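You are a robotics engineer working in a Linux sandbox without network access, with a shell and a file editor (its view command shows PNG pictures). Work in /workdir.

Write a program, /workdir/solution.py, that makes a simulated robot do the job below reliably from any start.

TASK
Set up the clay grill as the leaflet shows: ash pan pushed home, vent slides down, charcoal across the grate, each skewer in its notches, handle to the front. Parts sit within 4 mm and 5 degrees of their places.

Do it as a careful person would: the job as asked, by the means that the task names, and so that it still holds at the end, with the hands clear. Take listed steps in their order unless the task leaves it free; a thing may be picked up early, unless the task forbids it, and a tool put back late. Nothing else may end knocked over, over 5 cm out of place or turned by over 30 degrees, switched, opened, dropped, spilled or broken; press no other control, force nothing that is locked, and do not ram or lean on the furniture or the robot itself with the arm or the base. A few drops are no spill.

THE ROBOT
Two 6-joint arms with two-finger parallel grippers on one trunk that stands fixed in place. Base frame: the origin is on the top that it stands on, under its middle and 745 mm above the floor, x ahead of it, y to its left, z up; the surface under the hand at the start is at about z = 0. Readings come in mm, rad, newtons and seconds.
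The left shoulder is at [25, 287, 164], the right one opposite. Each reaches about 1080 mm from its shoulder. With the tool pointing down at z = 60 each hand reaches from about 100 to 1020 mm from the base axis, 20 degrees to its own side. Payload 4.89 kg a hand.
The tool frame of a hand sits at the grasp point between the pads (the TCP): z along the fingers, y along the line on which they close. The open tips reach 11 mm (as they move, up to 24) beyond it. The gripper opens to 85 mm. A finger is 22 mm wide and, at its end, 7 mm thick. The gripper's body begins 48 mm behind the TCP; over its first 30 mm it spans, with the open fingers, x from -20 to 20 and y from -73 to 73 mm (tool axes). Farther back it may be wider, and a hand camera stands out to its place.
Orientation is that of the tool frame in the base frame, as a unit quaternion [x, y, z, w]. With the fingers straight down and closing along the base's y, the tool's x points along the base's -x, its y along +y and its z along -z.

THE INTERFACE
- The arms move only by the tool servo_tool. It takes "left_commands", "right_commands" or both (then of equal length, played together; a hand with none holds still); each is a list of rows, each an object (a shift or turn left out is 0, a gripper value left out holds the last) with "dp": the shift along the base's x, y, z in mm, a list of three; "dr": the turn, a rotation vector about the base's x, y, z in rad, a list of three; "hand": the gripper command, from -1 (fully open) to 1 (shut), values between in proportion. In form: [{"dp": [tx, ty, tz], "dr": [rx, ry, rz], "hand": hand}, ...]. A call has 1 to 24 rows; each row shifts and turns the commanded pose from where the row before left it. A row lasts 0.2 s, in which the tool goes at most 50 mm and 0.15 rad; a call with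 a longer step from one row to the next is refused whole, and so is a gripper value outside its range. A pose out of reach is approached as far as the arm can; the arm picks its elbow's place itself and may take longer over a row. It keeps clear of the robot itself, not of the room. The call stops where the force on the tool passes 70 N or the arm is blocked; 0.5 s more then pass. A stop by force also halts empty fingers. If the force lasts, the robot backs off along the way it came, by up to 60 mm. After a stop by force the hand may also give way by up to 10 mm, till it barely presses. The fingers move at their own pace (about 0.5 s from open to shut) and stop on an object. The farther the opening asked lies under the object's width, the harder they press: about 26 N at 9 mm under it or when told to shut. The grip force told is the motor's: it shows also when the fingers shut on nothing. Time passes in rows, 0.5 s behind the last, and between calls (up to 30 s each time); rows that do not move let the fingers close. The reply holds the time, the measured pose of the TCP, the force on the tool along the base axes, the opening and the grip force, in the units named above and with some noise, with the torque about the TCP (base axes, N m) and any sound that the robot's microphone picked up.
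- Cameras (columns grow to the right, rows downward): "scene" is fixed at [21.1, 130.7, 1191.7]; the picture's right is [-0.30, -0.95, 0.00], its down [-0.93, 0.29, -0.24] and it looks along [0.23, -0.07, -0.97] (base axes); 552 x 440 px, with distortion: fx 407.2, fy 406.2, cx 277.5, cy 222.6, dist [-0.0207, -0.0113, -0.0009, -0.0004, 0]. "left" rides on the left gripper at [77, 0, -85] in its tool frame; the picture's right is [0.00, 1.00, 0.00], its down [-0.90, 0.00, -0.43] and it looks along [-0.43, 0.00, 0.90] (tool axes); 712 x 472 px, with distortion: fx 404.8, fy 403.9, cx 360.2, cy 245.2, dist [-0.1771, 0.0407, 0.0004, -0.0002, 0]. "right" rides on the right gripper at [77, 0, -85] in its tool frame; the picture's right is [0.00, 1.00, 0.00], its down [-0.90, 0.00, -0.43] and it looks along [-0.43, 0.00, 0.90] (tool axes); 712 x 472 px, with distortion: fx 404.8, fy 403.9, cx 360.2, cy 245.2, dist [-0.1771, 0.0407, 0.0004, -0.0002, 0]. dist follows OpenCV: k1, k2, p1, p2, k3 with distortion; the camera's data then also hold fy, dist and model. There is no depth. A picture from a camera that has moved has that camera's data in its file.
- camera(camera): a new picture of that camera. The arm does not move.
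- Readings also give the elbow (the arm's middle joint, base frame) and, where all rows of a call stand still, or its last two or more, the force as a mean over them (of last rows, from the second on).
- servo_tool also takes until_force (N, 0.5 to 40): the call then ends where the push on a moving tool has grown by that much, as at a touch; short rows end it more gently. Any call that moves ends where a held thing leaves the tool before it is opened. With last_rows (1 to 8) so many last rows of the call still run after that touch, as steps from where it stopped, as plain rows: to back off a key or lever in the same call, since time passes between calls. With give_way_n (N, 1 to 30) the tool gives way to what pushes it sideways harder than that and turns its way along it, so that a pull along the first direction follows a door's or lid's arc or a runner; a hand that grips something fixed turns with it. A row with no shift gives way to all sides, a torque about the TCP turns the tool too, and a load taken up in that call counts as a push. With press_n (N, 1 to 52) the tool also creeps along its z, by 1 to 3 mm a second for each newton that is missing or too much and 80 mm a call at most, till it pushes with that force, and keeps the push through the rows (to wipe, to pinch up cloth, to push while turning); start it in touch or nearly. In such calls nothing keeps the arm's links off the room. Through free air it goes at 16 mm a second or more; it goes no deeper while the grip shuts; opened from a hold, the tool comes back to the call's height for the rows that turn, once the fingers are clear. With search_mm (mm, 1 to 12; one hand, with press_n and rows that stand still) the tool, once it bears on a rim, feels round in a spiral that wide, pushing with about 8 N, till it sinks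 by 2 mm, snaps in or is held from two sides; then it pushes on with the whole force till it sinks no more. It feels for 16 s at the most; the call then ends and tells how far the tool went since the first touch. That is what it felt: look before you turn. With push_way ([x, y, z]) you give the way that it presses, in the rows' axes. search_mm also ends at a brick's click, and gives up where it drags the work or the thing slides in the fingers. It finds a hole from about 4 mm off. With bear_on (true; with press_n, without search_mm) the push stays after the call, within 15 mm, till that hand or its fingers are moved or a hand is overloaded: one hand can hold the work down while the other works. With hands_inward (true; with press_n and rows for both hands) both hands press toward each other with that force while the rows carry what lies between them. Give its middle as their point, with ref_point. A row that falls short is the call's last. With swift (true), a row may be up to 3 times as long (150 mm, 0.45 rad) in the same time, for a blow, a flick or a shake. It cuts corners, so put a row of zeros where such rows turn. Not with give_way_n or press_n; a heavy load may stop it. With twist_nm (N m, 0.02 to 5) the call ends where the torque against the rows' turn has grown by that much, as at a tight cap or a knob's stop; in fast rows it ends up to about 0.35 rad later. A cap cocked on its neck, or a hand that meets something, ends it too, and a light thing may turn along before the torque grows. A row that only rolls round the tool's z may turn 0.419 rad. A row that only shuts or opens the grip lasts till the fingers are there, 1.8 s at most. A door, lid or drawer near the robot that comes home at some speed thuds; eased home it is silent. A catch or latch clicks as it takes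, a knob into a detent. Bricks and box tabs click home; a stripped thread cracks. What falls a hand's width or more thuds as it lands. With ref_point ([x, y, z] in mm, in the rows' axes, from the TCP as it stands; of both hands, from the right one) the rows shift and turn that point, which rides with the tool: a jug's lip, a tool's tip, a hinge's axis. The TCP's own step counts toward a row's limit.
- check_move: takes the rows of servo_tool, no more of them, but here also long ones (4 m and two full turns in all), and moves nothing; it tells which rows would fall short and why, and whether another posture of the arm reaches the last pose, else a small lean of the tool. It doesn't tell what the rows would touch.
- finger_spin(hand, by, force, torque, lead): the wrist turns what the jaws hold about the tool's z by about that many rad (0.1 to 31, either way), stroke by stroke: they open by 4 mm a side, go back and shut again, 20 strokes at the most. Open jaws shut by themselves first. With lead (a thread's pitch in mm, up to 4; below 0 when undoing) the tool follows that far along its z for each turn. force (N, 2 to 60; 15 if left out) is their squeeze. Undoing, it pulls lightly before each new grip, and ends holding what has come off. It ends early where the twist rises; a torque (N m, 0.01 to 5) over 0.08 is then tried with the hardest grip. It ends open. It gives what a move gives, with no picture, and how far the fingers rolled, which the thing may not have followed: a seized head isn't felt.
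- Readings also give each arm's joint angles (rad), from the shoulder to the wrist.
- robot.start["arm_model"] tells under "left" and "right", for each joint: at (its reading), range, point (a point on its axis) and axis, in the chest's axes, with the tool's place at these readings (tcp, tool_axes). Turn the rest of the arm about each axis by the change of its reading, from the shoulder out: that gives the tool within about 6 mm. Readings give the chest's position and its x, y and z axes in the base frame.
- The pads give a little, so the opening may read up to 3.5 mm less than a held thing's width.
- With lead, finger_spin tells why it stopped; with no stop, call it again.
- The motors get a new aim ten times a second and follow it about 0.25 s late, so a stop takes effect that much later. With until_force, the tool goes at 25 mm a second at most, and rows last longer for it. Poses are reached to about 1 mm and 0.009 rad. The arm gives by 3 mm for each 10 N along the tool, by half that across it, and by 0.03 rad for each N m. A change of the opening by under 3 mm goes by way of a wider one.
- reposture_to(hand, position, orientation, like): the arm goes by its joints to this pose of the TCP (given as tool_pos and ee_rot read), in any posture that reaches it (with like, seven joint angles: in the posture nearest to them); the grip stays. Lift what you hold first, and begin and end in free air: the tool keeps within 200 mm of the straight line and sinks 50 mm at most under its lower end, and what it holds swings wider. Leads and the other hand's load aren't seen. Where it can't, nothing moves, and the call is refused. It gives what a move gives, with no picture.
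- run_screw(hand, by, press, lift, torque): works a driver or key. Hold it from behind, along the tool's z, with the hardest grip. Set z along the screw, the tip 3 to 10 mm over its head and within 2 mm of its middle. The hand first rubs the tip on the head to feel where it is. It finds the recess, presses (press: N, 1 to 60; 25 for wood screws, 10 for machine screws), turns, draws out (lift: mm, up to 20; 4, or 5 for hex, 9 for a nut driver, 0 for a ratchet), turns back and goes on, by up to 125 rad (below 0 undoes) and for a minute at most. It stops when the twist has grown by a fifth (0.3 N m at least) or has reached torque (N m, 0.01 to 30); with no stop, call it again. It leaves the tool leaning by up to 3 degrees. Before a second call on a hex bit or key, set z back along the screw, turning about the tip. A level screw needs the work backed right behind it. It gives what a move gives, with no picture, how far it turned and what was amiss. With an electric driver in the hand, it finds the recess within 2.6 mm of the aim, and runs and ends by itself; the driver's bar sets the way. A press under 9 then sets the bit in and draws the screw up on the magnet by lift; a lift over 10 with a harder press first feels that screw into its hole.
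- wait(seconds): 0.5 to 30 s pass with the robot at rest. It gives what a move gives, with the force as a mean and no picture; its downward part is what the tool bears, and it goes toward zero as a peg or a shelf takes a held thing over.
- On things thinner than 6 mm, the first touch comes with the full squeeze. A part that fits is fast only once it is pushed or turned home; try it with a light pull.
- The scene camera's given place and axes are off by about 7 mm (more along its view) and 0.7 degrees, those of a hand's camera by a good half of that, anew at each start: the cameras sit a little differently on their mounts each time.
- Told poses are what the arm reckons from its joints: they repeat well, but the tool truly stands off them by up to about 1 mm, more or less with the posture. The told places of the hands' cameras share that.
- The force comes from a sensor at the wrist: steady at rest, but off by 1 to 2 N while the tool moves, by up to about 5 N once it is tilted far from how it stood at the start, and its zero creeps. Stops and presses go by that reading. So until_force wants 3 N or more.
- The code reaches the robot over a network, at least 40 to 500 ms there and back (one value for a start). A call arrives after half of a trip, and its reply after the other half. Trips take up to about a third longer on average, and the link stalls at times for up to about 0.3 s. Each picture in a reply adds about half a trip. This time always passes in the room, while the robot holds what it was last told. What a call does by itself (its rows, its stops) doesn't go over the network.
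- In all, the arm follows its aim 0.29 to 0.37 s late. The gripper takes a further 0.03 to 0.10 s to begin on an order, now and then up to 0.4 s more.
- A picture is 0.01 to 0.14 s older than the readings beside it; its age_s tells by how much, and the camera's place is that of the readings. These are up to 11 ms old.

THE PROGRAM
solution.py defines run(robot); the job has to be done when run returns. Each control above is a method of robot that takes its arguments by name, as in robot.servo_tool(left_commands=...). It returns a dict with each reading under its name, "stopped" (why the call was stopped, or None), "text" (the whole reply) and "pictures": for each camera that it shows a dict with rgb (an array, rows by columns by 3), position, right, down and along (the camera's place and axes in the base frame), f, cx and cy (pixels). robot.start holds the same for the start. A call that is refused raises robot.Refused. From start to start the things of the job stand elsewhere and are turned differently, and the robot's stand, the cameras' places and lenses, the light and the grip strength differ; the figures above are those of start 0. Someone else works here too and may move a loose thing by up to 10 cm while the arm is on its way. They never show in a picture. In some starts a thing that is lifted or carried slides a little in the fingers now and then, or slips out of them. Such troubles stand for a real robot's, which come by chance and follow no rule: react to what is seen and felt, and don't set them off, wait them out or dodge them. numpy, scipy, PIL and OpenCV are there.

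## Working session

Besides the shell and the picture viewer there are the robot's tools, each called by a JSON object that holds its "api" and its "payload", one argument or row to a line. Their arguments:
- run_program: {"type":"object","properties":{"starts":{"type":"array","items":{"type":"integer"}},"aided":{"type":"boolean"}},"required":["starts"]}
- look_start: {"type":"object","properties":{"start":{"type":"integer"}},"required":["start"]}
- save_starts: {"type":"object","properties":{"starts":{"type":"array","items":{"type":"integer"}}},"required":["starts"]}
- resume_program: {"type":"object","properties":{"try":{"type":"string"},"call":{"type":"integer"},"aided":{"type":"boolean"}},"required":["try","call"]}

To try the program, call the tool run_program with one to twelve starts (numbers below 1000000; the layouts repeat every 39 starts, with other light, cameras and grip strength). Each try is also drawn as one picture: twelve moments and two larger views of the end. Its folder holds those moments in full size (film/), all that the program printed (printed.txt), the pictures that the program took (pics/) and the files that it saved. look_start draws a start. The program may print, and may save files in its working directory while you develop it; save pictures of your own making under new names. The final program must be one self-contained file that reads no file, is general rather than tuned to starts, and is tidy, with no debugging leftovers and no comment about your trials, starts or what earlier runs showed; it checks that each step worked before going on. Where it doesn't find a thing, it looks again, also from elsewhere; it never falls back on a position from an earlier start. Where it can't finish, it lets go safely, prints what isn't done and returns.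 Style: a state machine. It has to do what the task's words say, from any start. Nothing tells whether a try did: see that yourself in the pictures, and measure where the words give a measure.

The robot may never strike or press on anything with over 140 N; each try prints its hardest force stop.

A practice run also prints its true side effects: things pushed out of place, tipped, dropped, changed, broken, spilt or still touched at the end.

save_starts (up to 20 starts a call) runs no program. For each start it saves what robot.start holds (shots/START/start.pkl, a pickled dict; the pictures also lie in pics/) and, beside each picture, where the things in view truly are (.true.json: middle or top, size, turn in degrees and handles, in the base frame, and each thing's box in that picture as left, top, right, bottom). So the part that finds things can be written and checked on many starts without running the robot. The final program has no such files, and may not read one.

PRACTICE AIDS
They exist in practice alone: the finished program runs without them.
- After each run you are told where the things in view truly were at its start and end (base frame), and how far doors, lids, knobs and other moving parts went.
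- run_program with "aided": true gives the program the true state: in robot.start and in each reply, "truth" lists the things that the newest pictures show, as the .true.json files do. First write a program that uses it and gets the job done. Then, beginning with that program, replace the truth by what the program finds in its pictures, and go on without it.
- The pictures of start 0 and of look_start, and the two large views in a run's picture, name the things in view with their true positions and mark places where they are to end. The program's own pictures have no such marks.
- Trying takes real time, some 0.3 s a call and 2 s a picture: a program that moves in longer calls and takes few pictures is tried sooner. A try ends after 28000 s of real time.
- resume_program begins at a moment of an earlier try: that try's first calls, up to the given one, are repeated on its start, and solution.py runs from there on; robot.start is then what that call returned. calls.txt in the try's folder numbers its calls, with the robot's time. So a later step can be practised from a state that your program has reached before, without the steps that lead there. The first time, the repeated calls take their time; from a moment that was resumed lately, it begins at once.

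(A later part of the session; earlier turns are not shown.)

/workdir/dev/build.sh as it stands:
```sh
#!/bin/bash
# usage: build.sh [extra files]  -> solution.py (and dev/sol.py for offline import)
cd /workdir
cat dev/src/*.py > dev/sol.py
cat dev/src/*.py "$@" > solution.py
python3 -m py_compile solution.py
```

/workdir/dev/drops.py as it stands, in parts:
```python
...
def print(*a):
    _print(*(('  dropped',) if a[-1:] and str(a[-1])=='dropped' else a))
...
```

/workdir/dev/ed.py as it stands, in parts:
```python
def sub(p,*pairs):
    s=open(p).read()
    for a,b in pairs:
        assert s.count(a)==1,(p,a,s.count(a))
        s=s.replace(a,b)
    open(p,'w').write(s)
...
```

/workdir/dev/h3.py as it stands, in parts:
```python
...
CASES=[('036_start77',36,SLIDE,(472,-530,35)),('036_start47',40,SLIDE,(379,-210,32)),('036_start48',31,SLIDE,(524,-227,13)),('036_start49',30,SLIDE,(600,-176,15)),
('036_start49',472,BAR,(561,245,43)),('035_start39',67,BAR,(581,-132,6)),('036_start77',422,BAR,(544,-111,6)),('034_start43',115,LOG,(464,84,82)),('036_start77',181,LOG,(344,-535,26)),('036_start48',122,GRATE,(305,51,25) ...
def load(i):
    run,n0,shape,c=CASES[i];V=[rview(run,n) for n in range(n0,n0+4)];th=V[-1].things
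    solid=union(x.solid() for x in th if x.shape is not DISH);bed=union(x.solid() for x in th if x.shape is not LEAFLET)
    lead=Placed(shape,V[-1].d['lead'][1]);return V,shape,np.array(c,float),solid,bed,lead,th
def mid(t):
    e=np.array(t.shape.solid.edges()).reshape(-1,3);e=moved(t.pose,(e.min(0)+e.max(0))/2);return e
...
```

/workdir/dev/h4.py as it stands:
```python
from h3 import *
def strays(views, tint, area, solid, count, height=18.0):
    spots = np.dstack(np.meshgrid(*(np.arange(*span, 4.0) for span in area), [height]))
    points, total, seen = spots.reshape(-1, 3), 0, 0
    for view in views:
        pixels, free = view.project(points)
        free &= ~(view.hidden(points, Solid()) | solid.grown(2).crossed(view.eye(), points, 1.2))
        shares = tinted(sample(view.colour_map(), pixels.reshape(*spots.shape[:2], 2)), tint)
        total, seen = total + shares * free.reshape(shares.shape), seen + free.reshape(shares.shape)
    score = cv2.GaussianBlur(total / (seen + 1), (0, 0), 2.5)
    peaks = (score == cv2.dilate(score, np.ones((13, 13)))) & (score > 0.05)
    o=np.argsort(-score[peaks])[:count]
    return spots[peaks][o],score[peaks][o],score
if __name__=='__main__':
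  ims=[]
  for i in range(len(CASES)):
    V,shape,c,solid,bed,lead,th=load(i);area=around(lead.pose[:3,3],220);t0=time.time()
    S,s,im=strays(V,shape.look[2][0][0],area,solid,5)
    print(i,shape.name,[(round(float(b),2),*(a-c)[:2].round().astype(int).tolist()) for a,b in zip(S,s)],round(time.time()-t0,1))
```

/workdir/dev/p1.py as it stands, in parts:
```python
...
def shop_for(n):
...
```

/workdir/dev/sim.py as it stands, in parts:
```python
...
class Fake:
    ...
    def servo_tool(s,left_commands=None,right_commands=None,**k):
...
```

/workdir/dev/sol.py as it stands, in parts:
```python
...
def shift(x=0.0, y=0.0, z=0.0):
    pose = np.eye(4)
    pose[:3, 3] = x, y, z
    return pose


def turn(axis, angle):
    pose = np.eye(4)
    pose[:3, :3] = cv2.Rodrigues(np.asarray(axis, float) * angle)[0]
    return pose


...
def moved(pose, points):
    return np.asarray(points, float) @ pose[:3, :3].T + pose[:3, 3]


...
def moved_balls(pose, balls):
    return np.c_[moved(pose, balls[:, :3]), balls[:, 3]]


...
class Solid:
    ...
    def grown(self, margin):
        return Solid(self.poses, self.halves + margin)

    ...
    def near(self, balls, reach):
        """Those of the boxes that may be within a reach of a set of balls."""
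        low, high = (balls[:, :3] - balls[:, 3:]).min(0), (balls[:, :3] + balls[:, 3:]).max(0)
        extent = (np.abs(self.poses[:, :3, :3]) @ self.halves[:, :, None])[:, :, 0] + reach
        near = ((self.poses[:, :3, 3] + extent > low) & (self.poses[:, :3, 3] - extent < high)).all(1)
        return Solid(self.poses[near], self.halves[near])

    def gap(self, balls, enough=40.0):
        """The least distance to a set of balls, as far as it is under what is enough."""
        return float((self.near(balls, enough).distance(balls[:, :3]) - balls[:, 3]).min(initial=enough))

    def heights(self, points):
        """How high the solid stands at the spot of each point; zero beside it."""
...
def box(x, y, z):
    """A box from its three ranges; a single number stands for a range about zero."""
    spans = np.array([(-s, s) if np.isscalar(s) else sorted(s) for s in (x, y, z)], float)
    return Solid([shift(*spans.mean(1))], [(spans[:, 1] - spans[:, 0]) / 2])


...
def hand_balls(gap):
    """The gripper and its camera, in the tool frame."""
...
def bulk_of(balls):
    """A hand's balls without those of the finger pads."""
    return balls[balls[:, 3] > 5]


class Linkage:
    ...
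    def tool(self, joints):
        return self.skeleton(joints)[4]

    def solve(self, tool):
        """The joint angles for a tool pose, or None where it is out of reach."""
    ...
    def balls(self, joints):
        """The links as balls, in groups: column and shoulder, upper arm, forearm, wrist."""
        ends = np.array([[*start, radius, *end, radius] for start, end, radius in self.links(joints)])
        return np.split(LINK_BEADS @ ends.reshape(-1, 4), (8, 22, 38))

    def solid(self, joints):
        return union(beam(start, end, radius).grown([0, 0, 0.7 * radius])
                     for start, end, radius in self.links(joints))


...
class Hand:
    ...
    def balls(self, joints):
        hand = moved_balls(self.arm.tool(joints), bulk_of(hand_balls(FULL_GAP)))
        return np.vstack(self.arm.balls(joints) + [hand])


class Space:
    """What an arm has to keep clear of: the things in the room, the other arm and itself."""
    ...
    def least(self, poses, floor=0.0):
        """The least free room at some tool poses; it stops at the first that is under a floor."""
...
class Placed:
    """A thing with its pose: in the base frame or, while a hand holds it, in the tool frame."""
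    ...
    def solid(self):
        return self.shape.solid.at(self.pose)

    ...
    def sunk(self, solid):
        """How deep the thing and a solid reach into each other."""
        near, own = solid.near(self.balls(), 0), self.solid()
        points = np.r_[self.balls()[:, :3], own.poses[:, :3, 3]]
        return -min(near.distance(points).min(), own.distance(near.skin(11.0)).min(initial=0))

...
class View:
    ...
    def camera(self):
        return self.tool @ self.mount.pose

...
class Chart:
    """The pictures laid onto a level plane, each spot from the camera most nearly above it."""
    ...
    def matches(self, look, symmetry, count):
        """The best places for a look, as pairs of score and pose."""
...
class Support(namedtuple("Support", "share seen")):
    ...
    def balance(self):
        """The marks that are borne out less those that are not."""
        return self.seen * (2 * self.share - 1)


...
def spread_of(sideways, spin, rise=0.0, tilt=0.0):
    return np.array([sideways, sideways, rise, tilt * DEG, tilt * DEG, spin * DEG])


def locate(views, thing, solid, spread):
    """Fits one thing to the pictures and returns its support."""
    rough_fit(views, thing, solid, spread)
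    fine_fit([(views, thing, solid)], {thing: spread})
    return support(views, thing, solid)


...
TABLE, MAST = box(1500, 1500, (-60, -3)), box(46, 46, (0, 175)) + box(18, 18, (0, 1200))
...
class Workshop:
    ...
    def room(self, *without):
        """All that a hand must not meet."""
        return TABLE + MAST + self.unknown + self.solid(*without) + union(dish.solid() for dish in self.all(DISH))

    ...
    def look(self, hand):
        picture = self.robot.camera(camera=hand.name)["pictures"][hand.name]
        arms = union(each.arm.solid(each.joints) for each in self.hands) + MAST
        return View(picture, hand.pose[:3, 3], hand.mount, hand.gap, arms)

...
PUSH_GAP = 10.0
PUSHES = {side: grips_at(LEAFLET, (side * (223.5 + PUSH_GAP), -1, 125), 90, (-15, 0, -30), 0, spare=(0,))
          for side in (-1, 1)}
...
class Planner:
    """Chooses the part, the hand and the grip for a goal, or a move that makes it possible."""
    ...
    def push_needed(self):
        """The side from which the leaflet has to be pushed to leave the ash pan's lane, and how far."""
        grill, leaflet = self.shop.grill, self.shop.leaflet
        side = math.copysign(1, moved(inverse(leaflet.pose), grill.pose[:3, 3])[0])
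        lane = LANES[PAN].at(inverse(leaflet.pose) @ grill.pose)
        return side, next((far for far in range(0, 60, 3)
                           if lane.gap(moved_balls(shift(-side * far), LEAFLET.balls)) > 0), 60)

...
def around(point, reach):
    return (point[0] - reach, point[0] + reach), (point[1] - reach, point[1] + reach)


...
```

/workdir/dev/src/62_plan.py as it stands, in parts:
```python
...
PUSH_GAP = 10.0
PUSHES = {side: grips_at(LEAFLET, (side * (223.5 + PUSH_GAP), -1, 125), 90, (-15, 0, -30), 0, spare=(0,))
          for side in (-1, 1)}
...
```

```bash
cd /workdir; cat dev/vlib.py
```

```text
import pickle,glob,time,sys
from sol import *
np.set_printoptions(precision=2,suppress=True,linewidth=170)
NAMES={'clay grill':GRILL,'ash pan':PAN,'fire grate':GRATE,'charcoal log':LOG,'rim frame':FRAME,'notched bar':BAR,'vent slide':SLIDE,'dumpling skewer':DUMPLING,'leek skewer':LEEK,'meatball skewer':MEATBALL,'square dish':DISH,'leaflet':LEAFLET}
def true_pose(t):
    s=NAMES[t['name']];P=standing(*t['centre'][:2],t['yaw']*DEG,t['foot_top_z'][0]+s.height)
    return P@shift(y=16.5) if 'skewer' in t['name'] else P
def load(f):
    d=pickle.load(open(f,'rb'));K={h:Linkage(d['start'],h) for h in('left','right')}
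    M={h:Placed(None,CAMERA_MOUNT) for h in K};V=[]
    for p in d['pics']:
        v=View(p['pic'],p['tool'][:3,3],M[p['hand']],p['gap'],union(K[h].solid(p['joints'][h]) for h in K)+box(45,45,(0,1200)))
        v.tag,v.hand=p['tag'],p['hand'];V.append(v)
    T=[Placed(NAMES[t['name']],true_pose(t)) for t in d['truth'] if t['name'] in NAMES]
    return V,M,T
def overlay(v,things,sc=1.0,crop=None,gamma=0.7):
    im=v.rgb[:,:,::-1];im=(255*(im/np.percentile(im,99.5)).clip(0,1)**gamma).astype(np.uint8);im=cv2.resize(im,None,fx=sc,fy=sc,interpolation=cv2.INTER_CUBIC)
    for t in things:
        for tr in traces([v],t,union(o.solid() for o in things if o is not t and not o.held)):
            m,trust=tr.nearest(np.zeros(len(tr.weights)),1.3)
            for u,k in zip((tr.pixels+0.5)*sc-0.5,trust): cv2.circle(im,(int(round(u[0])),int(round(u[1]))),1 if sc>1.4 else 0,(0,255,0) if k>0.35 else (0,0,255),-1)
    im=im[::-1,::-1]
    if crop: im=im[int(crop[1]*sc):int(crop[3]*sc),int(crop[0]*sc):int(crop[2]*sc)]
    return im.copy()
def err(t,ref):
    best=None
    for S in t.shape.turns:
        d,r=difference(ref.pose,t.pose@S)
        if best is None or np.linalg.norm(r)<np.linalg.norm(best[1]): best=(d,r)
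    return np.r_[best[0],best[1]/DEG]
def calibrate(V,M,g0):
    G={}
    for h in M:
        W=[v for v in V if v.hand==h];pads=Placed(PADS,np.eye(4),True)
        rough_fit(W[:3],pads,Solid(),np.array([2.5,2.5,3,0,0,0]));M[h].correct(np.r_[-pads.pose[:3,3],0,0,0]);pads.pose=np.eye(4)
        g=Placed(GRILL,g0.pose);rough_fit(W,g,Solid(),spread_of(4,2))
        fine_fit([(W,g,Solid()),(W[-1:],pads,Solid())],{g:spread_of(5,2,0.3),M[h]:spread_of(3,.4,3,.4)},(4,2.5,1.6,1,1))
        G[h]=g
    return G
def edge_offsets(items,width=2.0,show=10):
    """items: (views,thing,solid); per straight edge (folded by symmetry) the offset in mm in the thing's frame"""
    acc={}
    for W,t,solid in items:
        for v in W:
            for tr in traces([v],t,solid,1e-9):
                m,k=tr.nearest(np.zeros(len(tr.weights)),width)
                S=tr.slopes[t][:,:3]@t.pose[:3,:3]
                for row,s,mi,ki,w in zip(tr.rows,S,m,k,tr.weights):
                    ax=np.abs(row[3:6]).argmax();p=row[:3].copy();sg=np.where(p<0,-1,1)
                    if row[8]!=0: continue
                    if len(t.shape.turns)==1 and t.shape is not PADS:
                        sg[{PAN:1,SLIDE:0}.get(t.shape,1)]=1
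                    if t.shape is PADS: sg[0]=sg[2]=1
                    p=p*sg;p[ax]=np.nan
                    acc.setdefault(tuple('.' if np.isnan(x) else round(float(x),1) for x in p),[]).append([*(s*sg),mi,ki*w,w])
    for key,A in sorted(acc.items(),key=lambda kv:-len(kv[1]))[:show]:
        A=np.array(A);S=A[:,:3].copy();S[:,key.index('.')]=0;w=A[:,4]
        x=np.zeros(3)
        for _ in range(5):
            ww=w/(1+((A[:,3]-S@x)/0.6)**2);x=np.linalg.solve(S.T@(S*ww[:,None])+np.eye(3)*3,S.T@(ww*A[:,3]))
        print('   ',key,len(A),'trust',round(w.sum()/A[:,5].sum(),2),'offset',x,'res',round(float(np.median(abs(A[:,3]-S@x))),2))
def load_old(files):
    M={h:Placed(None,CAMERA_MOUNT) for h in('left','right')};V=[];T={}
    for f,h in files:
        d=pickle.load(open(f,'rb'));s=d['state']
        v=View(d['pic'],s[h+'_tool_pos'],M[h],s[h+'_finger_gap'],Solid());v.tag=f.split('/')[-1][:-4];v.hand=h;V.append(v)
        for t in d['truth'] or []:
            if t['name'] in NAMES: T[(t['name'],tuple(t['centre']))]=Placed(NAMES[t['name']],true_pose(t))
    return V,M,list(T.values())
```

```bash
cd /workdir; dev/build.sh; cd dev; cat p1.py | head -30; grep -l "make_room" ../runs/0[23]*/log.txt; grep -h -A3 "leaflet's edge" ../runs/0[23]*/log.txt | cut -c1-120; python3 - <<'E'
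import json,glob
for n in (0,19,38):
    for f in glob.glob(f'/workdir/shots/{n}/pics/*scene*.true.json'):
        d=json.load(open(f)); d=d if isinstance(d,list) else d.get('things',d)
        print(n,[(t['name'],t['centre'],t['yaw']) for t in d if t['name'] in('leaflet','clay grill')])
E
```

```text
from vlib import *
class R: pass
def shop_for(n):
    r=R();r.start=pickle.load(open(f'../shots/{n}/start.pkl','rb'))
    import json
    T={}
    for f in glob.glob(f'../shots/{n}/pics/*.true.json'):
        d=json.load(open(f))
        for t in (d if isinstance(d,list) else d['things']):
            if t['name'] in NAMES and not (t['name']=='leaflet' and t['centre'][1]>420): T[(t['name'],tuple(t['centre']))]=t
    shop=Workshop(r);shop.things=[Placed(NAMES[t['name']],true_pose(t)) for t in T.values()]
    if not shop.all(LEAFLET): shop.things.append(Placed(LEAFLET,standing(*(shop.all(GRILL)[0].pose[:2,3]+(204,263)),-math.pi/2)))
    shop.grill,shop.leaflet=shop.all(GRILL)[0],shop.all(LEAFLET)[0];shop.fence()
    return shop
if __name__=='__main__':
  for n in map(int,sys.argv[1:]):
    shop=shop_for(n);g=shop.all(GRILL)[0];seated=[g]
    for goal in GOALS:
        th=[t for t in shop.all(goal.shape) if t not in seated]
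        if not th: continue
        t=th[0];solid=shop.room(t);loose=union(x.solid() for x in shop.things if x not in seated and x is not t)
        t0=time.time();out=[]
        for h in shop.hands:
            A=[(pick_room(h.arm,solid,t,gr)[0],max(place_room(h.arm,solid,loose,gr,goal._replace(place=goal.place@sp),g.pose)[0] for sp in t.shape.turns),gr.final) for gr in GRIPS[t.shape]]
            A=np.array(A);F=A[A[:,2]>0]
            out.append(f'{h.name[0]} pick {(A[:,0]>1.5).sum():2}/{(F[:,0]>1.5).sum():2} {A[:,0].max():5.1f} place {(F[:,1]>0).sum():2} {F[:,1].max():5.1f} both {((F[:,0]>1.5)&(F[:,1]>0)).sum():2}')
        print(n,goal.name.ljust(17),len(GRIPS[t.shape]),' | '.join(out),round(time.time()-t0,1))
        t.pose=g.pose@goal.place;seated.append(t)
../runs/026_start38/log.txt
../runs/035_start39/log.txt
../runs/035_start58/log.txt
../runs/036_start77/log.txt
Setback: the fingers have met something before the leaflet's edge
    fit v[14] grill s=0.99 last=[0.99, 299.0] d=[0.2 0.6 0. ] r=[0.  0.  0.1] vs truth [0.1 0.9 5. ] yaw 0.1 tilt 0.0/0
[39 t=103] sight_grill up to v14 [] []
   MOVED make_room leaflet [693.0, 22.0, 133.0] -91.0 tilt 0
--
Setback: the right hand stopped before the leaflet's edge: stopped in row 6 (right hand): the force on the tool changed 
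    fit v[14] grill s=1.00 last=[1.0, 298.37] d=[-0.7 -0.   0.1] r=[ 0.   0.  -0.1] vs truth [0.3 0.2 4.8] yaw -0.0 tilt
[41 t=111] sight_grill up to v14 [] []
   MOVED make_room leaflet [693.0, 21.0, 133.0] -91.0 tilt 0
0 [('clay grill', [445.0, -33.0, 58.0], 81.0), ('leaflet', [649.0, 230.0, 133.0], -90.0)]
19 [('clay grill', [479.0, 33.0, 58.0], 71.0), ('leaflet', [699.0, 280.0, 133.0], -90.0)]
38 [('clay grill', [470.0, -285.0, 58.0], 90.0), ('leaflet', [690.0, 7.0, 133.0], -92.0)]
```

```bash
cd /workdir/dev; cat > m1.py <<'E'
from p1 import *
for n in (0,19,38):
    shop=shop_for(n);pl=Planner(shop);leaflet=shop.leaflet
    side,far=pl.push_needed();edge = moved(leaflet.pose, (side * 210, 0, 130))
    hands = sorted(shop.hands, key=lambda hand: math.dist(hand.arm.base, edge))
    print(n,side,far,len(PUSHES[side]))
    for hand, push in itertools.product(hands, PUSHES[side]):
        start, end = (leaflet.pose @ shift(-side * way) @ push.tool for way in (0, PUSH_GAP + far+4))
        r=Space(hand.arm, shop.room(leaflet), None, [0]).least([start, end])
        j=hand.arm.solve(start)
        if j is None: continue
        B=np.vstack(hand.arm.balls(j));H=moved_balls(start,hand_balls(0))
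        print('  ',hand.name,round(r,1),'links',round(leaflet.solid().gap(B),1),'hand',round(leaflet.solid().gap(H),1),'bulk',round(leaflet.solid().gap(bulk_of(H)),1),push.tool[:3,2],push.tool[:3,0],push.tool[:3,3])
E
python3 m1.py; grep -n "row 6" -B2 -A2 ../runs/036_start77/calls.txt | head; sed -n 30,42p ../runs/036_start77/calls.txt | cut -c1-260
```

```text
0 1.0 21 3
   left 30.0 links 40.0 hand 10.5 bulk 16.8 [ 0.    0.26 -0.97] [-0.   -0.97 -0.26] [233.5   -4.36 150.11]
   left 30.0 links 40.0 hand 8.2 bulk 8.2 [ 0.  0. -1.] [-0. -1. -0.] [233.5   -1.   148.98]
   left 30.0 links 40.0 hand 10.6 bulk 23.6 [ 0.    0.5  -0.87] [-0.   -0.87 -0.5 ] [233.5   -7.49 149.8 ]
   right 30.0 links 40.0 hand 10.5 bulk 16.8 [ 0.    0.26 -0.97] [-0.   -0.97 -0.26] [233.5   -4.36 150.11]
   right 30.0 links 40.0 hand 8.2 bulk 8.2 [ 0.  0. -1.] [-0. -1. -0.] [233.5   -1.   148.98]
   right 30.0 links 40.0 hand 10.6 bulk 23.6 [ 0.    0.5  -0.87] [-0.   -0.87 -0.5 ] [233.5   -7.49 149.8 ]
19 1.0 12 3
   left 30.0 links 40.0 hand 10.5 bulk 16.8 [ 0.    0.26 -0.97] [-0.   -0.97 -0.26] [233.5   -4.36 150.11]
   left 30.0 links 40.0 hand 8.2 bulk 8.2 [ 0.  0. -1.] [-0. -1. -0.] [233.5   -1.   148.98]
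   left 30.0 links 40.0 hand 10.6 bulk 23.6 [ 0.    0.5  -0.87] [-0.   -0.87 -0.5 ] [233.5   -7.49 149.8 ]
   right 30.0 links 40.0 hand 10.5 bulk 16.8 [ 0.    0.26 -0.97] [-0.   -0.97 -0.26] [233.5   -4.36 150.11]
   right 30.0 links 40.0 hand 8.2 bulk 8.2 [ 0.  0. -1.] [-0. -1. -0.] [233.5   -1.   148.98]
   right 30.0 links 40.0 hand 10.6 bulk 23.6 [ 0.    0.5  -0.87] [-0.   -0.87 -0.5 ] [233.5   -7.49 149.8 ]
38 1.0 12 3
   right 30.0 links 40.0 hand 10.5 bulk 16.8 [ 0.    0.26 -0.97] [-0.   -0.97 -0.26] [233.5   -4.36 150.11]
   right 30.0 links 40.0 hand 8.2 bulk 8.2 [ 0.  0. -1.] [-0. -1. -0.] [233.5   -1.   148.98]
   right 30.0 links 40.0 hand 10.6 bulk 23.6 [ 0.    0.5  -0.87] [-0.   -0.87 -0.5 ] [233.5   -7.49 149.8 ]
   left 30.0 links 40.0 hand 10.5 bulk 16.8 [ 0.    0.26 -0.97] [-0.   -0.97 -0.26] [233.5   -4.36 150.11]
   left 30.0 links 40.0 hand 10.6 bulk 23.6 [ 0.    0.5  -0.87] [-0.   -0.87 -0.5 ] [233.5   -7.49 149.8 ]
30 68.1 s camera
31 71.5 s servo_tool
32 71.7 s camera
33 90.9 s servo_tool
34 94.7 s servo_tool
35 99.1 s servo_tool
36 100.7 s servo_tool
37 104.8 s servo_tool
38 106.5 s wait
39 108.9 s servo_tool
40 111.1 s servo_tool
41 111.2 s camera
42 113.7 s servo_tool
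```

```bash
cd /workdir; cat > solution.py <<'E'
import numpy as np, cv2
def run(robot):
    s=robot.start
    print(s['right_tool_pos'],s['right_ee_rot'],s['right_finger_gap'],s['right_wrist_force'])
    for i in range(8):
        r=robot.servo_tool(right_commands=[{'dp':[0,0,-5]}]*2+[{},{}])
        print(r['right_tool_pos'],r['right_wrist_force'],r['right_ft_torque'],r['stopped'])
    for c in('right','scene'):
        r=robot.camera(camera=c);cv2.imwrite(c+'_x.png',r['pictures'][c]['rgb'][:,:,::-1])
E
```

```text
(no output)
```

{"api": "resume_program", "payload": {
  "try": "036_start77",
  "call": 36,
  "aided": true
}}

```text
start 77: the program ran to its end; ended at 114 s after 10 calls; force stops 0; side effects: table grill leaflet is still touched; picture: runs/037_start77/film.png
truly, at the start (base frame, mm): clay grill middle [470.0, -285.0, 58.0], turned 90.0 degrees; ash pan middle [266.0, -208.0, 15.0], turned -62.0 degrees; fire grate middle [188.0, 46.0, 11.0], turned -64.0 degrees; charcoal log middle [200.0, -682.0, 18.0], turned 64.0 degrees; charcoal log middle [292.0, -595.0, 18.0], turned -91.0 degrees; charcoal log middle [255.0, -497.0, 18.0], turned 21.0 degrees; vent slide middle [315.0, -383.0, 22.0], turned -104.0 degrees; vent slide middle [432.0, -480.0, 22.0], turned 96.0 degrees; rim frame middle [416.0, 70.0, 13.0], turned -103.0 degrees; notched bar middle [546.0, -10.0, 8.0], turned -87.0 degrees; notched bar middle [611.0, -609.0, 8.0], turned 81.0 degrees; dumpling skewer middle [450.0, -604.0, 18.0], turned -88.0 degrees; leek skewer middle [425.0, -768.0, 11.0], turned -60.0 degrees; meatball skewer middle [448.0, -552.0, 18.0], turned -88.0 degrees; leaflet middle [690.0, 7.0, 133.0], turned -92.0 degrees;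 square dish middle [451.0, -604.0, 6.0], turned -88.0 degrees
truly, at the end (base frame, mm): clay grill middle [470.0, -285.0, 58.0], turned 90.0 degrees; ash pan middle [266.0, -208.0, 15.0], turned -62.0 degrees; fire grate middle [188.0, 46.0, 11.0], turned -64.0 degrees; charcoal log middle [200.0, -682.0, 18.0], turned 64.0 degrees; charcoal log middle [292.0, -595.0, 18.0], turned -91.0 degrees; charcoal log middle [255.0, -497.0, 18.0], turned 21.0 degrees; vent slide middle [315.0, -383.0, 22.0], turned -104.0 degrees; vent slide middle [432.0, -480.0, 22.0], turned 96.0 degrees; rim frame middle [416.0, 70.0, 13.0], turned -103.0 degrees; notched bar middle [546.0, -10.0, 8.0], turned -87.0 degrees; notched bar middle [611.0, -609.0, 8.0], turned 81.0 degrees; dumpling skewer middle [450.0, -604.0, 18.0], turned -88.0 degrees; leek skewer middle [425.0, -768.0, 11.0], turned -60.0 degrees; meatball skewer middle [448.0, -552.0, 18.0], turned -88.0 degrees; leaflet middle [691.0, 6.0, 133.0], turned -92.0 degrees; pine panel middle [406.0, 450.0, 78.0], turned -90.0 degrees
[679.9, -224.6, 229.9] [0.016, 0.991, -0.001, 0.13] 0.0 [0.3, -0.3, 0.8]
[679.9, -224.3, 220.5] [0.5, 0.1, 0.8] [-0.01, 0.12, 0.04] None
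[680.1, -224.4, 210.2] [0.6, 0.4, 0.6] [-0.05, 0.13, 0.02] None
[680.1, -224.6, 200.0] [0.2, -0.3, 0.4] [0.05, 0.09, 0.04] None
[680.1, -224.7, 190.7] [0.4, 0.2, 0.6] [-0.03, 0.1, 0.02] None
[680.2, -224.6, 179.9] [0.0, 0.6, 1.2] [-0.06, 0.07, 0.01] None
[679.7, -224.7, 170.4] [0.8, 0.3, 0.8] [-0.03, 0.18, 0.02] None
[679.9, -224.6, 160.3] [0.5, 0.3, 1.3] [-0.01, 0.14, 0.03] None
[679.6, -224.6, 150.6] [-0.2, -0.2, 1.7] [0.05, 0.12, 0.04] None
```

```bash
cd /workdir; ls runs/037_start77 runs/037_start77/film; python3 - <<'E'
import cv2,numpy as np
a=cv2.imread('runs/037_start77/film.png');print(a.shape)
h=a.shape[0]
cv2.imwrite('dev/a.png',a[h*45//100:])
E
```

```text
runs/037_start77:
calls.txt
film
film.png
pics
printed.txt
right_x.png
scene_x.png
solution.py

runs/037_start77/film:
00_0s.png
01_7s.png
02_21s.png
03_27s.png
04_34s.png
05_53s.png
06_64s.png
07_91s.png
08_99s.png
09_105s.png
10_114s.png
11_114s.png
(1000, 1280, 3)
```

View /workdir/dev/a.png

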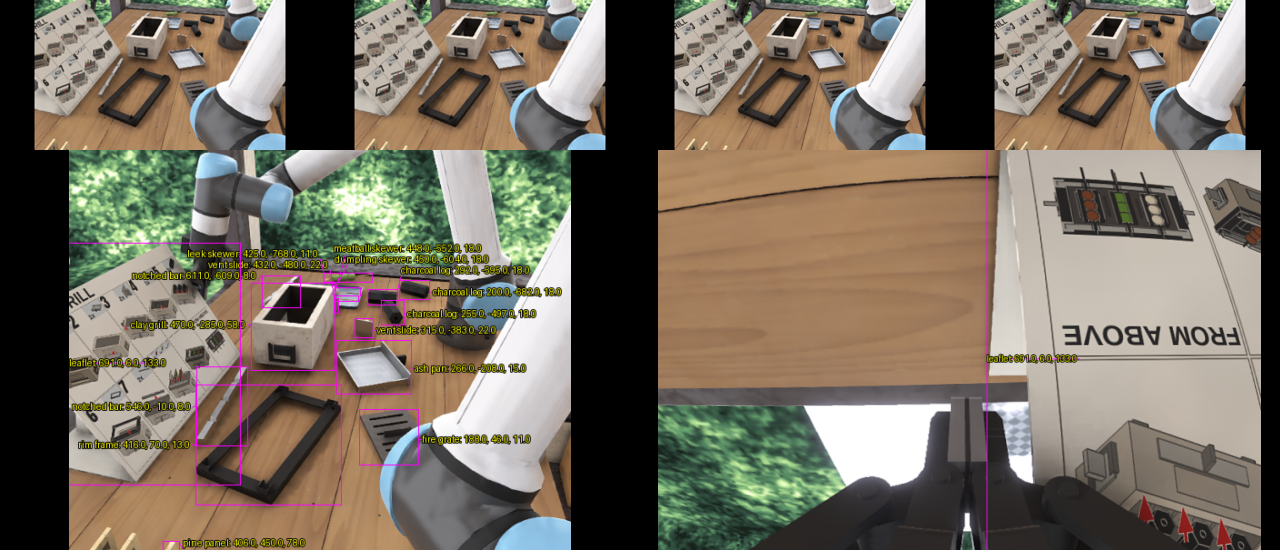

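```bash
cd /workdir; grep -n "sweep\|inspect\|found\|Setback\|drop\|MOVED" runs/036_start47/log.txt | sed -n 4,30p | cut -c1-200; grep -n -m6 "PLAN vent" runs/036_start47/log.txt | cut -c1-160
```

```text
14:[63 t=146] inspect up to v21 ['ash pan vs truth [1.4 0.6 0.1] yaw -0.0 tilt 0.0/0'] []
15:   found [('ash pa', 269, 54, -101)] cpu 1.9
33:   MOVED sight_grill vent slide [519.0, -155.0, 22.0] -150.0 tilt 0
40:drop right vent slide 2/19 [187.  65.  57.] z 57
41:  dropped
50:[137 t=286] inspect up to v36 ['vent slide vs truth [-0.6 -0.8 -0.4] yaw 0.2 tilt 0.0/0'] []
51:   found [('vent s', 518, -156, -150)] cpu 2.8
56:drop right vent slide 8/19 [181.  61. 144.] z 144
57:  dropped
58:   MOVED sight_grill vent slide [379.0, -210.0, 32.0] -144.0 tilt 40
66:[165 t=340] inspect up to v43 [] ['vent slide']
67:   found [] cpu 5.3
68:[168 t=354] sweep up to v44 [] ['vent slide']
69:[170 t=358] sweep up to v45 [] ['vent slide']
70:[172 t=363] sweep up to v46 [] ['vent slide']
71:[174 t=367] sweep up to v47 [] ['vent slide']
72:[177 t=374] sweep up to v48 ['vent slide vs truth [ -0.3   4.4 -10. ] yaw 5.3 tilt 0.0/40'] []
87:Setback: the vent slide is not where it was seen
97:[221 t=453] inspect up to v60 [] ['vent slide']
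98:   found [] cpu 5.4
99:[223 t=463] sweep up to v61 [] ['vent slide']
100:[225 t=467] sweep up to v62 [] ['vent slide']
101:[227 t=472] sweep up to v63 [] ['vent slide']
102:[229 t=476] sweep up to v64 [] ['vent slide']
103:[232 t=483] sweep up to v65 ['vent slide vs truth [ -0.3   4.4 -10. ] yaw 5.2 tilt 0.0/40'] []
106:Setback: the vent slide is not where it was seen
116:[247 t=508] inspect up to v71 [] ['vent slide']
27:[89 t=199] PLAN vent slide at [ 416.6 -144.     0. ] -> [ 520.  -155.8] left lean 0 x [-0.  1. -0.] open 17 cost 9.7 cpu 2.4
36:[111 t=243] PLAN vent slide at [ 520.  -155.8    0. ] -> right vent slide right lean 13 x [-1.   0.   0.2] open 28 cost 2.8 cpu 1.7
52:[137 t=286] PLAN vent slide at [ 518.4 -155.8   -0.4] -> right vent slide left lean 13 x [-1.   0.   0.2] open 28 cost 2.9 cpu 1.8
73:[177 t=374] PLAN vent slide at [ 336.1 -124.6    0. ] -> right vent slide right lean 20 x [-0.9  0.   0.3] open 28 cost 3.5 cpu 1.2
84:[200 t=411] PLAN vent slide at [ 378.7 -205.6    0. ] -> left vent slide left lean 13 x [-1.   0.   0.2] open 28 cost 5.7 cpu 0.8
104:[232 t=483] PLAN vent slide at [ 378.7 -205.6    0. ] -> left vent slide right lean 13 x [-1.   0.   0.2] open 28 cost 5.7 cpu 0.8
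```

```bash
cd /workdir/dev; python3 - <<'E'
from ed import *
sub('src/62_plan.py',('90, (-15, 0, -30), 0, spare=(0,))','90, (-35, -25, -15), 0, spare=(0,))'))
E
./build.sh; export OMP_NUM_THREADS=1 OPENBLAS_NUM_THREADS=1; python3 m1.py | grep -v "^   left" | cut -c1-100
cat > h5.py <<'E'
from h4 import *
def settled2(shape, pose, bed, steps=8):
    points=shape.balls[:,:3];centre=points.mean(0)
    bed=bed.near(np.r_[moved(pose,centre)[:2],60,shape.radius+80][None],0)
    for _ in range(steps):
        P=moved(pose,points);c=P.mean(0)
        plane=np.c_[np.ones(len(P)),(P-c)[:,:2]]
        rise,*slope=linprog([1,0,0],-plane,P[:,2]-bed.heights(P),bounds=[(None,None),(-.25,.25),(-.25,.25)]).x
        pose=shift(*c+rise*Z)@turn(np.arctan([slope[1],-slope[0],0]),1)@shift(*-c)@pose
    return pose
if __name__=='__main__':
  for i in map(int,sys.argv[1:]):
    V,shape,c,solid,bed,lead,th=load(i);area=around(lead.pose[:3,3],220);t0=time.time()
    S,s,im=strays(V,shape.look[2][0][0],area,solid,1)
    R=Rotation.random(150,random_state=0).as_matrix();out=[];rng=np.random.default_rng(0)
    for k,r in enumerate(R):
        P=shift(*S[0]+rng.normal(size=3)*4);P[:3,:3]=r;P=settled2(shape,P@shift(*-shape.balls[:,:3].mean(0)),bed)
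        t=Placed(shape,P);f=locate(V,t,solid,spread_of(5,9,2,5))
        f1=f
        if f.share>0.4: f=locate(V,t,solid,spread_of(3,6,2,5))
        out.append((f.balance(),f.share,f.seen,f1.share,k,*(mid(t)-c),math.degrees(math.acos(t.pose[2,2])),t.sunk(bed+TABLE)))
    out.sort(reverse=True);print(i,shape.name,round(time.time()-t0),'s');print(np.array(out[:7]).round(2))
E
python3 h5.py 0 1 > o1.txt & python3 h5.py 2 3 > o2.txt; wait; cat o1.txt o2.txt
```

```text
0 1.0 21 3
   right 30.0 links 40.0 hand 10.7 bulk 25.4 [ 0.    0.57 -0.82] [-0.   -0.82 -0.57] [233.5   -8.45 
   right 30.0 links 40.0 hand 10.6 bulk 21.6 [ 0.    0.42 -0.91] [-0.   -0.91 -0.42] [233.5   -6.49 
   right 30.0 links 40.0 hand 10.5 bulk 16.8 [ 0.    0.26 -0.97] [-0.   -0.97 -0.26] [233.5   -4.36 
19 1.0 12 3
   right 30.0 links 40.0 hand 10.7 bulk 25.4 [ 0.    0.57 -0.82] [-0.   -0.82 -0.57] [233.5   -8.45 
   right 30.0 links 40.0 hand 10.6 bulk 21.6 [ 0.    0.42 -0.91] [-0.   -0.91 -0.42] [233.5   -6.49 
   right 30.0 links 40.0 hand 10.5 bulk 16.8 [ 0.    0.26 -0.97] [-0.   -0.97 -0.26] [233.5   -4.36 
38 1.0 12 3
   right 30.0 links 40.0 hand 10.7 bulk 25.4 [ 0.    0.57 -0.82] [-0.   -0.82 -0.57] [233.5   -8.45 
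   right 30.0 links 40.0 hand 10.6 bulk 21.6 [ 0.    0.42 -0.91] [-0.   -0.91 -0.42] [233.5   -6.49 
   right 30.0 links 40.0 hand 10.5 bulk 16.8 [ 0.    0.26 -0.97] [-0.   -0.97 -0.26] [233.5   -4.36 
0 vent slide 27 s
[[205.5    0.92 244.48   0.49  61.    -0.07  -0.67   0.55  42.49   2.78]
 [204.73   0.92 244.56   0.87  41.    -0.07  -0.7    0.44  42.3    2.85]
 [204.54   0.92 244.58   0.92  59.    -0.07  -0.71   0.4   42.25   2.88]
 [204.49   0.92 244.58   0.92  29.    -0.07  -0.72   0.4   42.25   2.88]
 [204.46   0.92 244.59   0.92 116.    -0.07  -0.71   0.4   42.25   2.88]
 [204.32   0.92 244.58   0.46 147.    -0.08  -0.75   0.31  42.09   2.95]
 [204.19   0.92 244.61   0.92 121.    -0.07  -0.7    0.4   42.23   2.87]]
1 vent slide 30 s
[[ 70.11   0.67 205.76   0.57  16.    -2.93  -2.15   1.66  39.75  -0.  ]
 [ 18.19   0.56 163.38   0.56 114.    -9.86 -19.33 -21.97  83.81   4.94]
 [ -4.21   0.48 138.73   0.47  99.    -5.87 -13.42 -18.64 122.57   3.75]
 [ -4.85   0.48 125.62   0.5    0.     9.19 -13.   -12.81  85.48   5.96]
 [ -5.11   0.47  93.96   0.4   17.   -15.33 -30.84 -19.8   87.21   2.75]
 [ -5.15   0.48 131.74   0.45  34.     3.08 -24.23 -14.16 109.59   1.29]
 [ -8.19   0.47 117.17   0.47  31.   -20.22 -20.68 -10.08 115.3    2.61]]
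2 vent slide 27 s
[[ 80.11   0.9   99.44   0.9  130.     0.08   0.48  -1.1   89.25  -0.  ]
 [ 36.85   0.66 112.99   0.66 105.     0.1    0.63  -0.82  90.59  -0.  ]
 [ 10.14   0.55 104.64   0.52  48.     2.44   2.69  -3.26 141.83   5.2 ]
 [  4.06   0.51 144.7    0.45 135.     9.84   1.67   6.13  90.68  -0.  ]
 [ -2.47   0.49 154.35   0.48  95.     5.57   2.32   1.11  88.64  -0.  ]
 [ -2.74   0.49 116.99   0.47 137.     9.43   0.75   6.04 104.85   1.25]
 [-14.01   0.45 136.29   0.44  32.     3.73   2.53 -11.74 104.39  13.09]]
3 vent slide 35 s
[[123.13   0.86 173.35   0.85  11.     0.57   0.57   1.22  92.57  -0.  ]
 [123.07   0.85 173.36   0.86 115.     0.56   0.58   1.23  92.59  -0.  ]
 [123.07   0.85 173.36   0.86 128.     0.56   0.58   1.23  92.6   -0.  ]
 [123.     0.85 173.36   0.85 143.     0.56   0.59   1.27  92.64  -0.  ]
 [123.     0.86 173.22   0.86 102.     0.55   0.58   1.24  92.6   -0.  ]
 [123.     0.86 173.22   0.85  64.     0.55   0.59   1.26  92.62  -0.  ]
 [122.97   0.85 173.22   0.86  21.     0.55   0.58   1.25  92.61  -0.  ]]
```

```bash
cd /workdir/dev; export OMP_NUM_THREADS=1 OPENBLAS_NUM_THREADS=1; cat > h6.py <<'E'
from h3 import *
for i in range(len(CASES)):
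    V,shape,c,solid,bed,lead,th=load(i);area=around(lead.pose[:3,3],220)
    for W in ([V],[[v] for v in V]):
      L=[]
      for w in W: L+=Chart(w,area,15,3,solid.grown(2)).matches([(shape.look[2][0][0],1,box(13,13,1))],4,3)
      L.sort(key=lambda p:-p[0])
      print(i,shape.name,[(round(s,2),*(p[:3,3]-c)[:2].round().astype(int).tolist()) for s,p in L[:5]])
E
python3 h6.py
```

```text
0 vent slide [(0.41, -7, 4), (0.35, 146, 346), (0.24, 122, 343)]
0 vent slide [(0.68, 53, -2), (0.61, -70, -53), (0.58, 59, -50), (0.53, -4, 1), (0.46, 11, 4)]
1 vent slide [(0.73, -3, -8), (0.19, 129, -95), (0.18, -24, -20)]
1 vent slide [(0.73, -3, -8), (0.7, -12, -5), (0.68, -9, -8), (0.45, -27, -23), (0.34, 132, -131)]
2 vent slide [(0.54, 0, -5), (0.27, -117, -182), (0.25, 81, 172)]
2 vent slide [(0.81, -6, -5), (0.76, 9, -5), (0.57, -3, -5), (0.52, -15, -191), (0.43, -18, -239)]
3 vent slide [(0.61, 10, 11), (0.58, -14, 8), (0.46, 4, -13)]
3 vent slide [(0.74, -11, 8), (0.71, -11, 2), (0.65, -20, 5), (0.64, -14, 5), (0.62, 7, -7)]
4 notched bar [(0.53, -19, -59), (0.45, -13, -35), (0.43, -4, -5)]
4 notched bar [(0.53, -28, -92), (0.51, -34, -68), (0.51, 26, 43), (0.51, -22, -95), (0.5, 26, 100)]
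5 notched bar [(0.57, -43, -95), (0.55, 41, 91), (0.52, 14, 31)]
5 notched bar [(0.85, -187, -173), (0.76, -286, -173), (0.58, -43, -95), (0.57, -43, -95), (0.56, -43, -92)]
6 notched bar [(0.58, -30, 99), (0.57, 33, -99), (0.51, -9, 30)]
6 notched bar [(0.59, -33, 99), (0.58, -30, 96), (0.58, -30, 99), (0.57, -33, 99), (0.57, 33, -99)]
7 log [(0.19, 91, 129), (0.16, -68, 225), (0.16, -218, -87)]
7 log [(0.19, 91, 129), (0.19, -218, -207), (0.17, -137, 72), (0.17, 91, 129), (0.16, -68, 225)]
8 log [(0.63, -15, 24), (0.46, 30, 0), (0.46, 102, -48)]
8 log [(0.68, -24, 30), (0.67, -21, 24), (0.65, -18, 24), (0.63, -15, 24), (0.53, 12, -42)]
9 grate [(0.55, -58, 74), (0.55, 2, -94), (0.53, -4, 98)]
9 grate [(0.56, -4, 110), (0.55, -58, 74), (0.55, 2, -94), (0.54, 5, -94), (0.54, 5, -94)]
```

```bash
cd /workdir/dev; grep -n "roll" src_026/62_plan.py src_033/62_plan.py src/62_plan.py | cut -c1-190; grep -h "PLAN log" ../runs/0[23]*/log.txt | sed 's/.*lean/lean/' | awk '{print $1,$2,$(NF-5),$(NF-4)}' | sort | uniq -c | sort -rn | head -20; cat l2.py | head -30
```

```text
src_026/62_plan.py:12:def grips_at(shape, tip, yaw, pitches, width, best=0, cost=0.0, roll=0, spare=(22, 10)):
src_026/62_plan.py:22:        tool = (shift(*tip) @ turn(Z, yaw * DEG) @ turn(X, roll * DEG) @ shift(z=corner) @ turn(Y, lean)
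src_026/62_plan.py:66:    + [grip for roll in (-30, 30)
src_026/62_plan.py:67:       for grip in grips_at(LOG, (0, 0, -1), 90, (-20, 0, 20), 35.6, cost=3, roll=roll, spare=(10,))],
src_033/62_plan.py:12:def grips_at(shape, tip, yaw, pitches, width, best=0, cost=0.0, roll=0, spare=(22, 10)):
src_033/62_plan.py:22:        tool = (shift(*tip) @ turn(Z, yaw * DEG) @ turn(X, roll * DEG) @ shift(z=corner) @ turn(Y, lean)
src_033/62_plan.py:56:    + [grip for roll in (-30, 30)
src_033/62_plan.py:57:       for grip in grips_at(LOG, (0, 0, -1), 90, (-20, 0, 20), 35.6, cost=3, roll=roll, spare=(10,))],
src/62_plan.py:12:def grips_at(shape, tip, yaw, pitches, width, best=0, cost=0.0, roll=0, spare=(22, 10)):
src/62_plan.py:22:        tool = (shift(*tip) @ turn(Z, yaw * DEG) @ turn(X, roll * DEG) @ shift(z=corner) @ turn(Y, lean)
src/62_plan.py:57:    + [grip for roll in (-30, 30)
src/62_plan.py:58:       for grip in grips_at(LOG, (0, 0, -1), 90, (-20, 0, 20), 35.6, cost=3, roll=roll, spare=(10,))],
     71 lean 0 open 63
     26 lean 20 open 63
     24 lean 10 open 63
     12 lean 0 open 47
      8 lean 30 open 45.6
      6 lean 30 open 63
      4 lean 0 open 51
      2 lean 45 open 63
      1 lean 36 open 45.6
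      1 lean 0 open 42.5
import sol
from p1 import *
n=int(sys.argv[1])
for x,y,yaw in [(-66,3.8,0),(-62,0,0),(-70,0,0),(-76,0,0),(-58,0,0),(-66,0,8),(-70,0,20),(0,4,0),(4,0,0),(0,0,10),(-33,0,0),(-20,0,60),(0,0,90),(-60,20,90),(0,-30,90),(-116,0,0),(0,58,90),(-60,0,45)]:
    shop=shop_for(n);G=shop.grill.pose
    for g in GOALS[:4]:
        t=shop.loose(g.shape)[0];t.pose=G@g.place;shop.seated[g.name]=t
    t=shop.loose(LOG)[0];bed=shop.bed(t);t.pose=settled(LOG,G@standing(x,y,yaw*DEG,100),bed)
    P=Planner(shop);t0=time.time();takes=list(P.takes(t,P.grips(LOG)))
    p=P.next_move(GOALS[4]);L=inverse(G)@t.pose
    print((x,y,yaw),L[:3,3].round(),round(math.degrees(math.acos(min(1,L[2,2])))),len(takes),p and (p.thing is t,p.goal.name,round(p.cost),p.grip.width,p.grip.opening,p.grip.tool[:3,2].round(1)),round(time.time()-t0))
```

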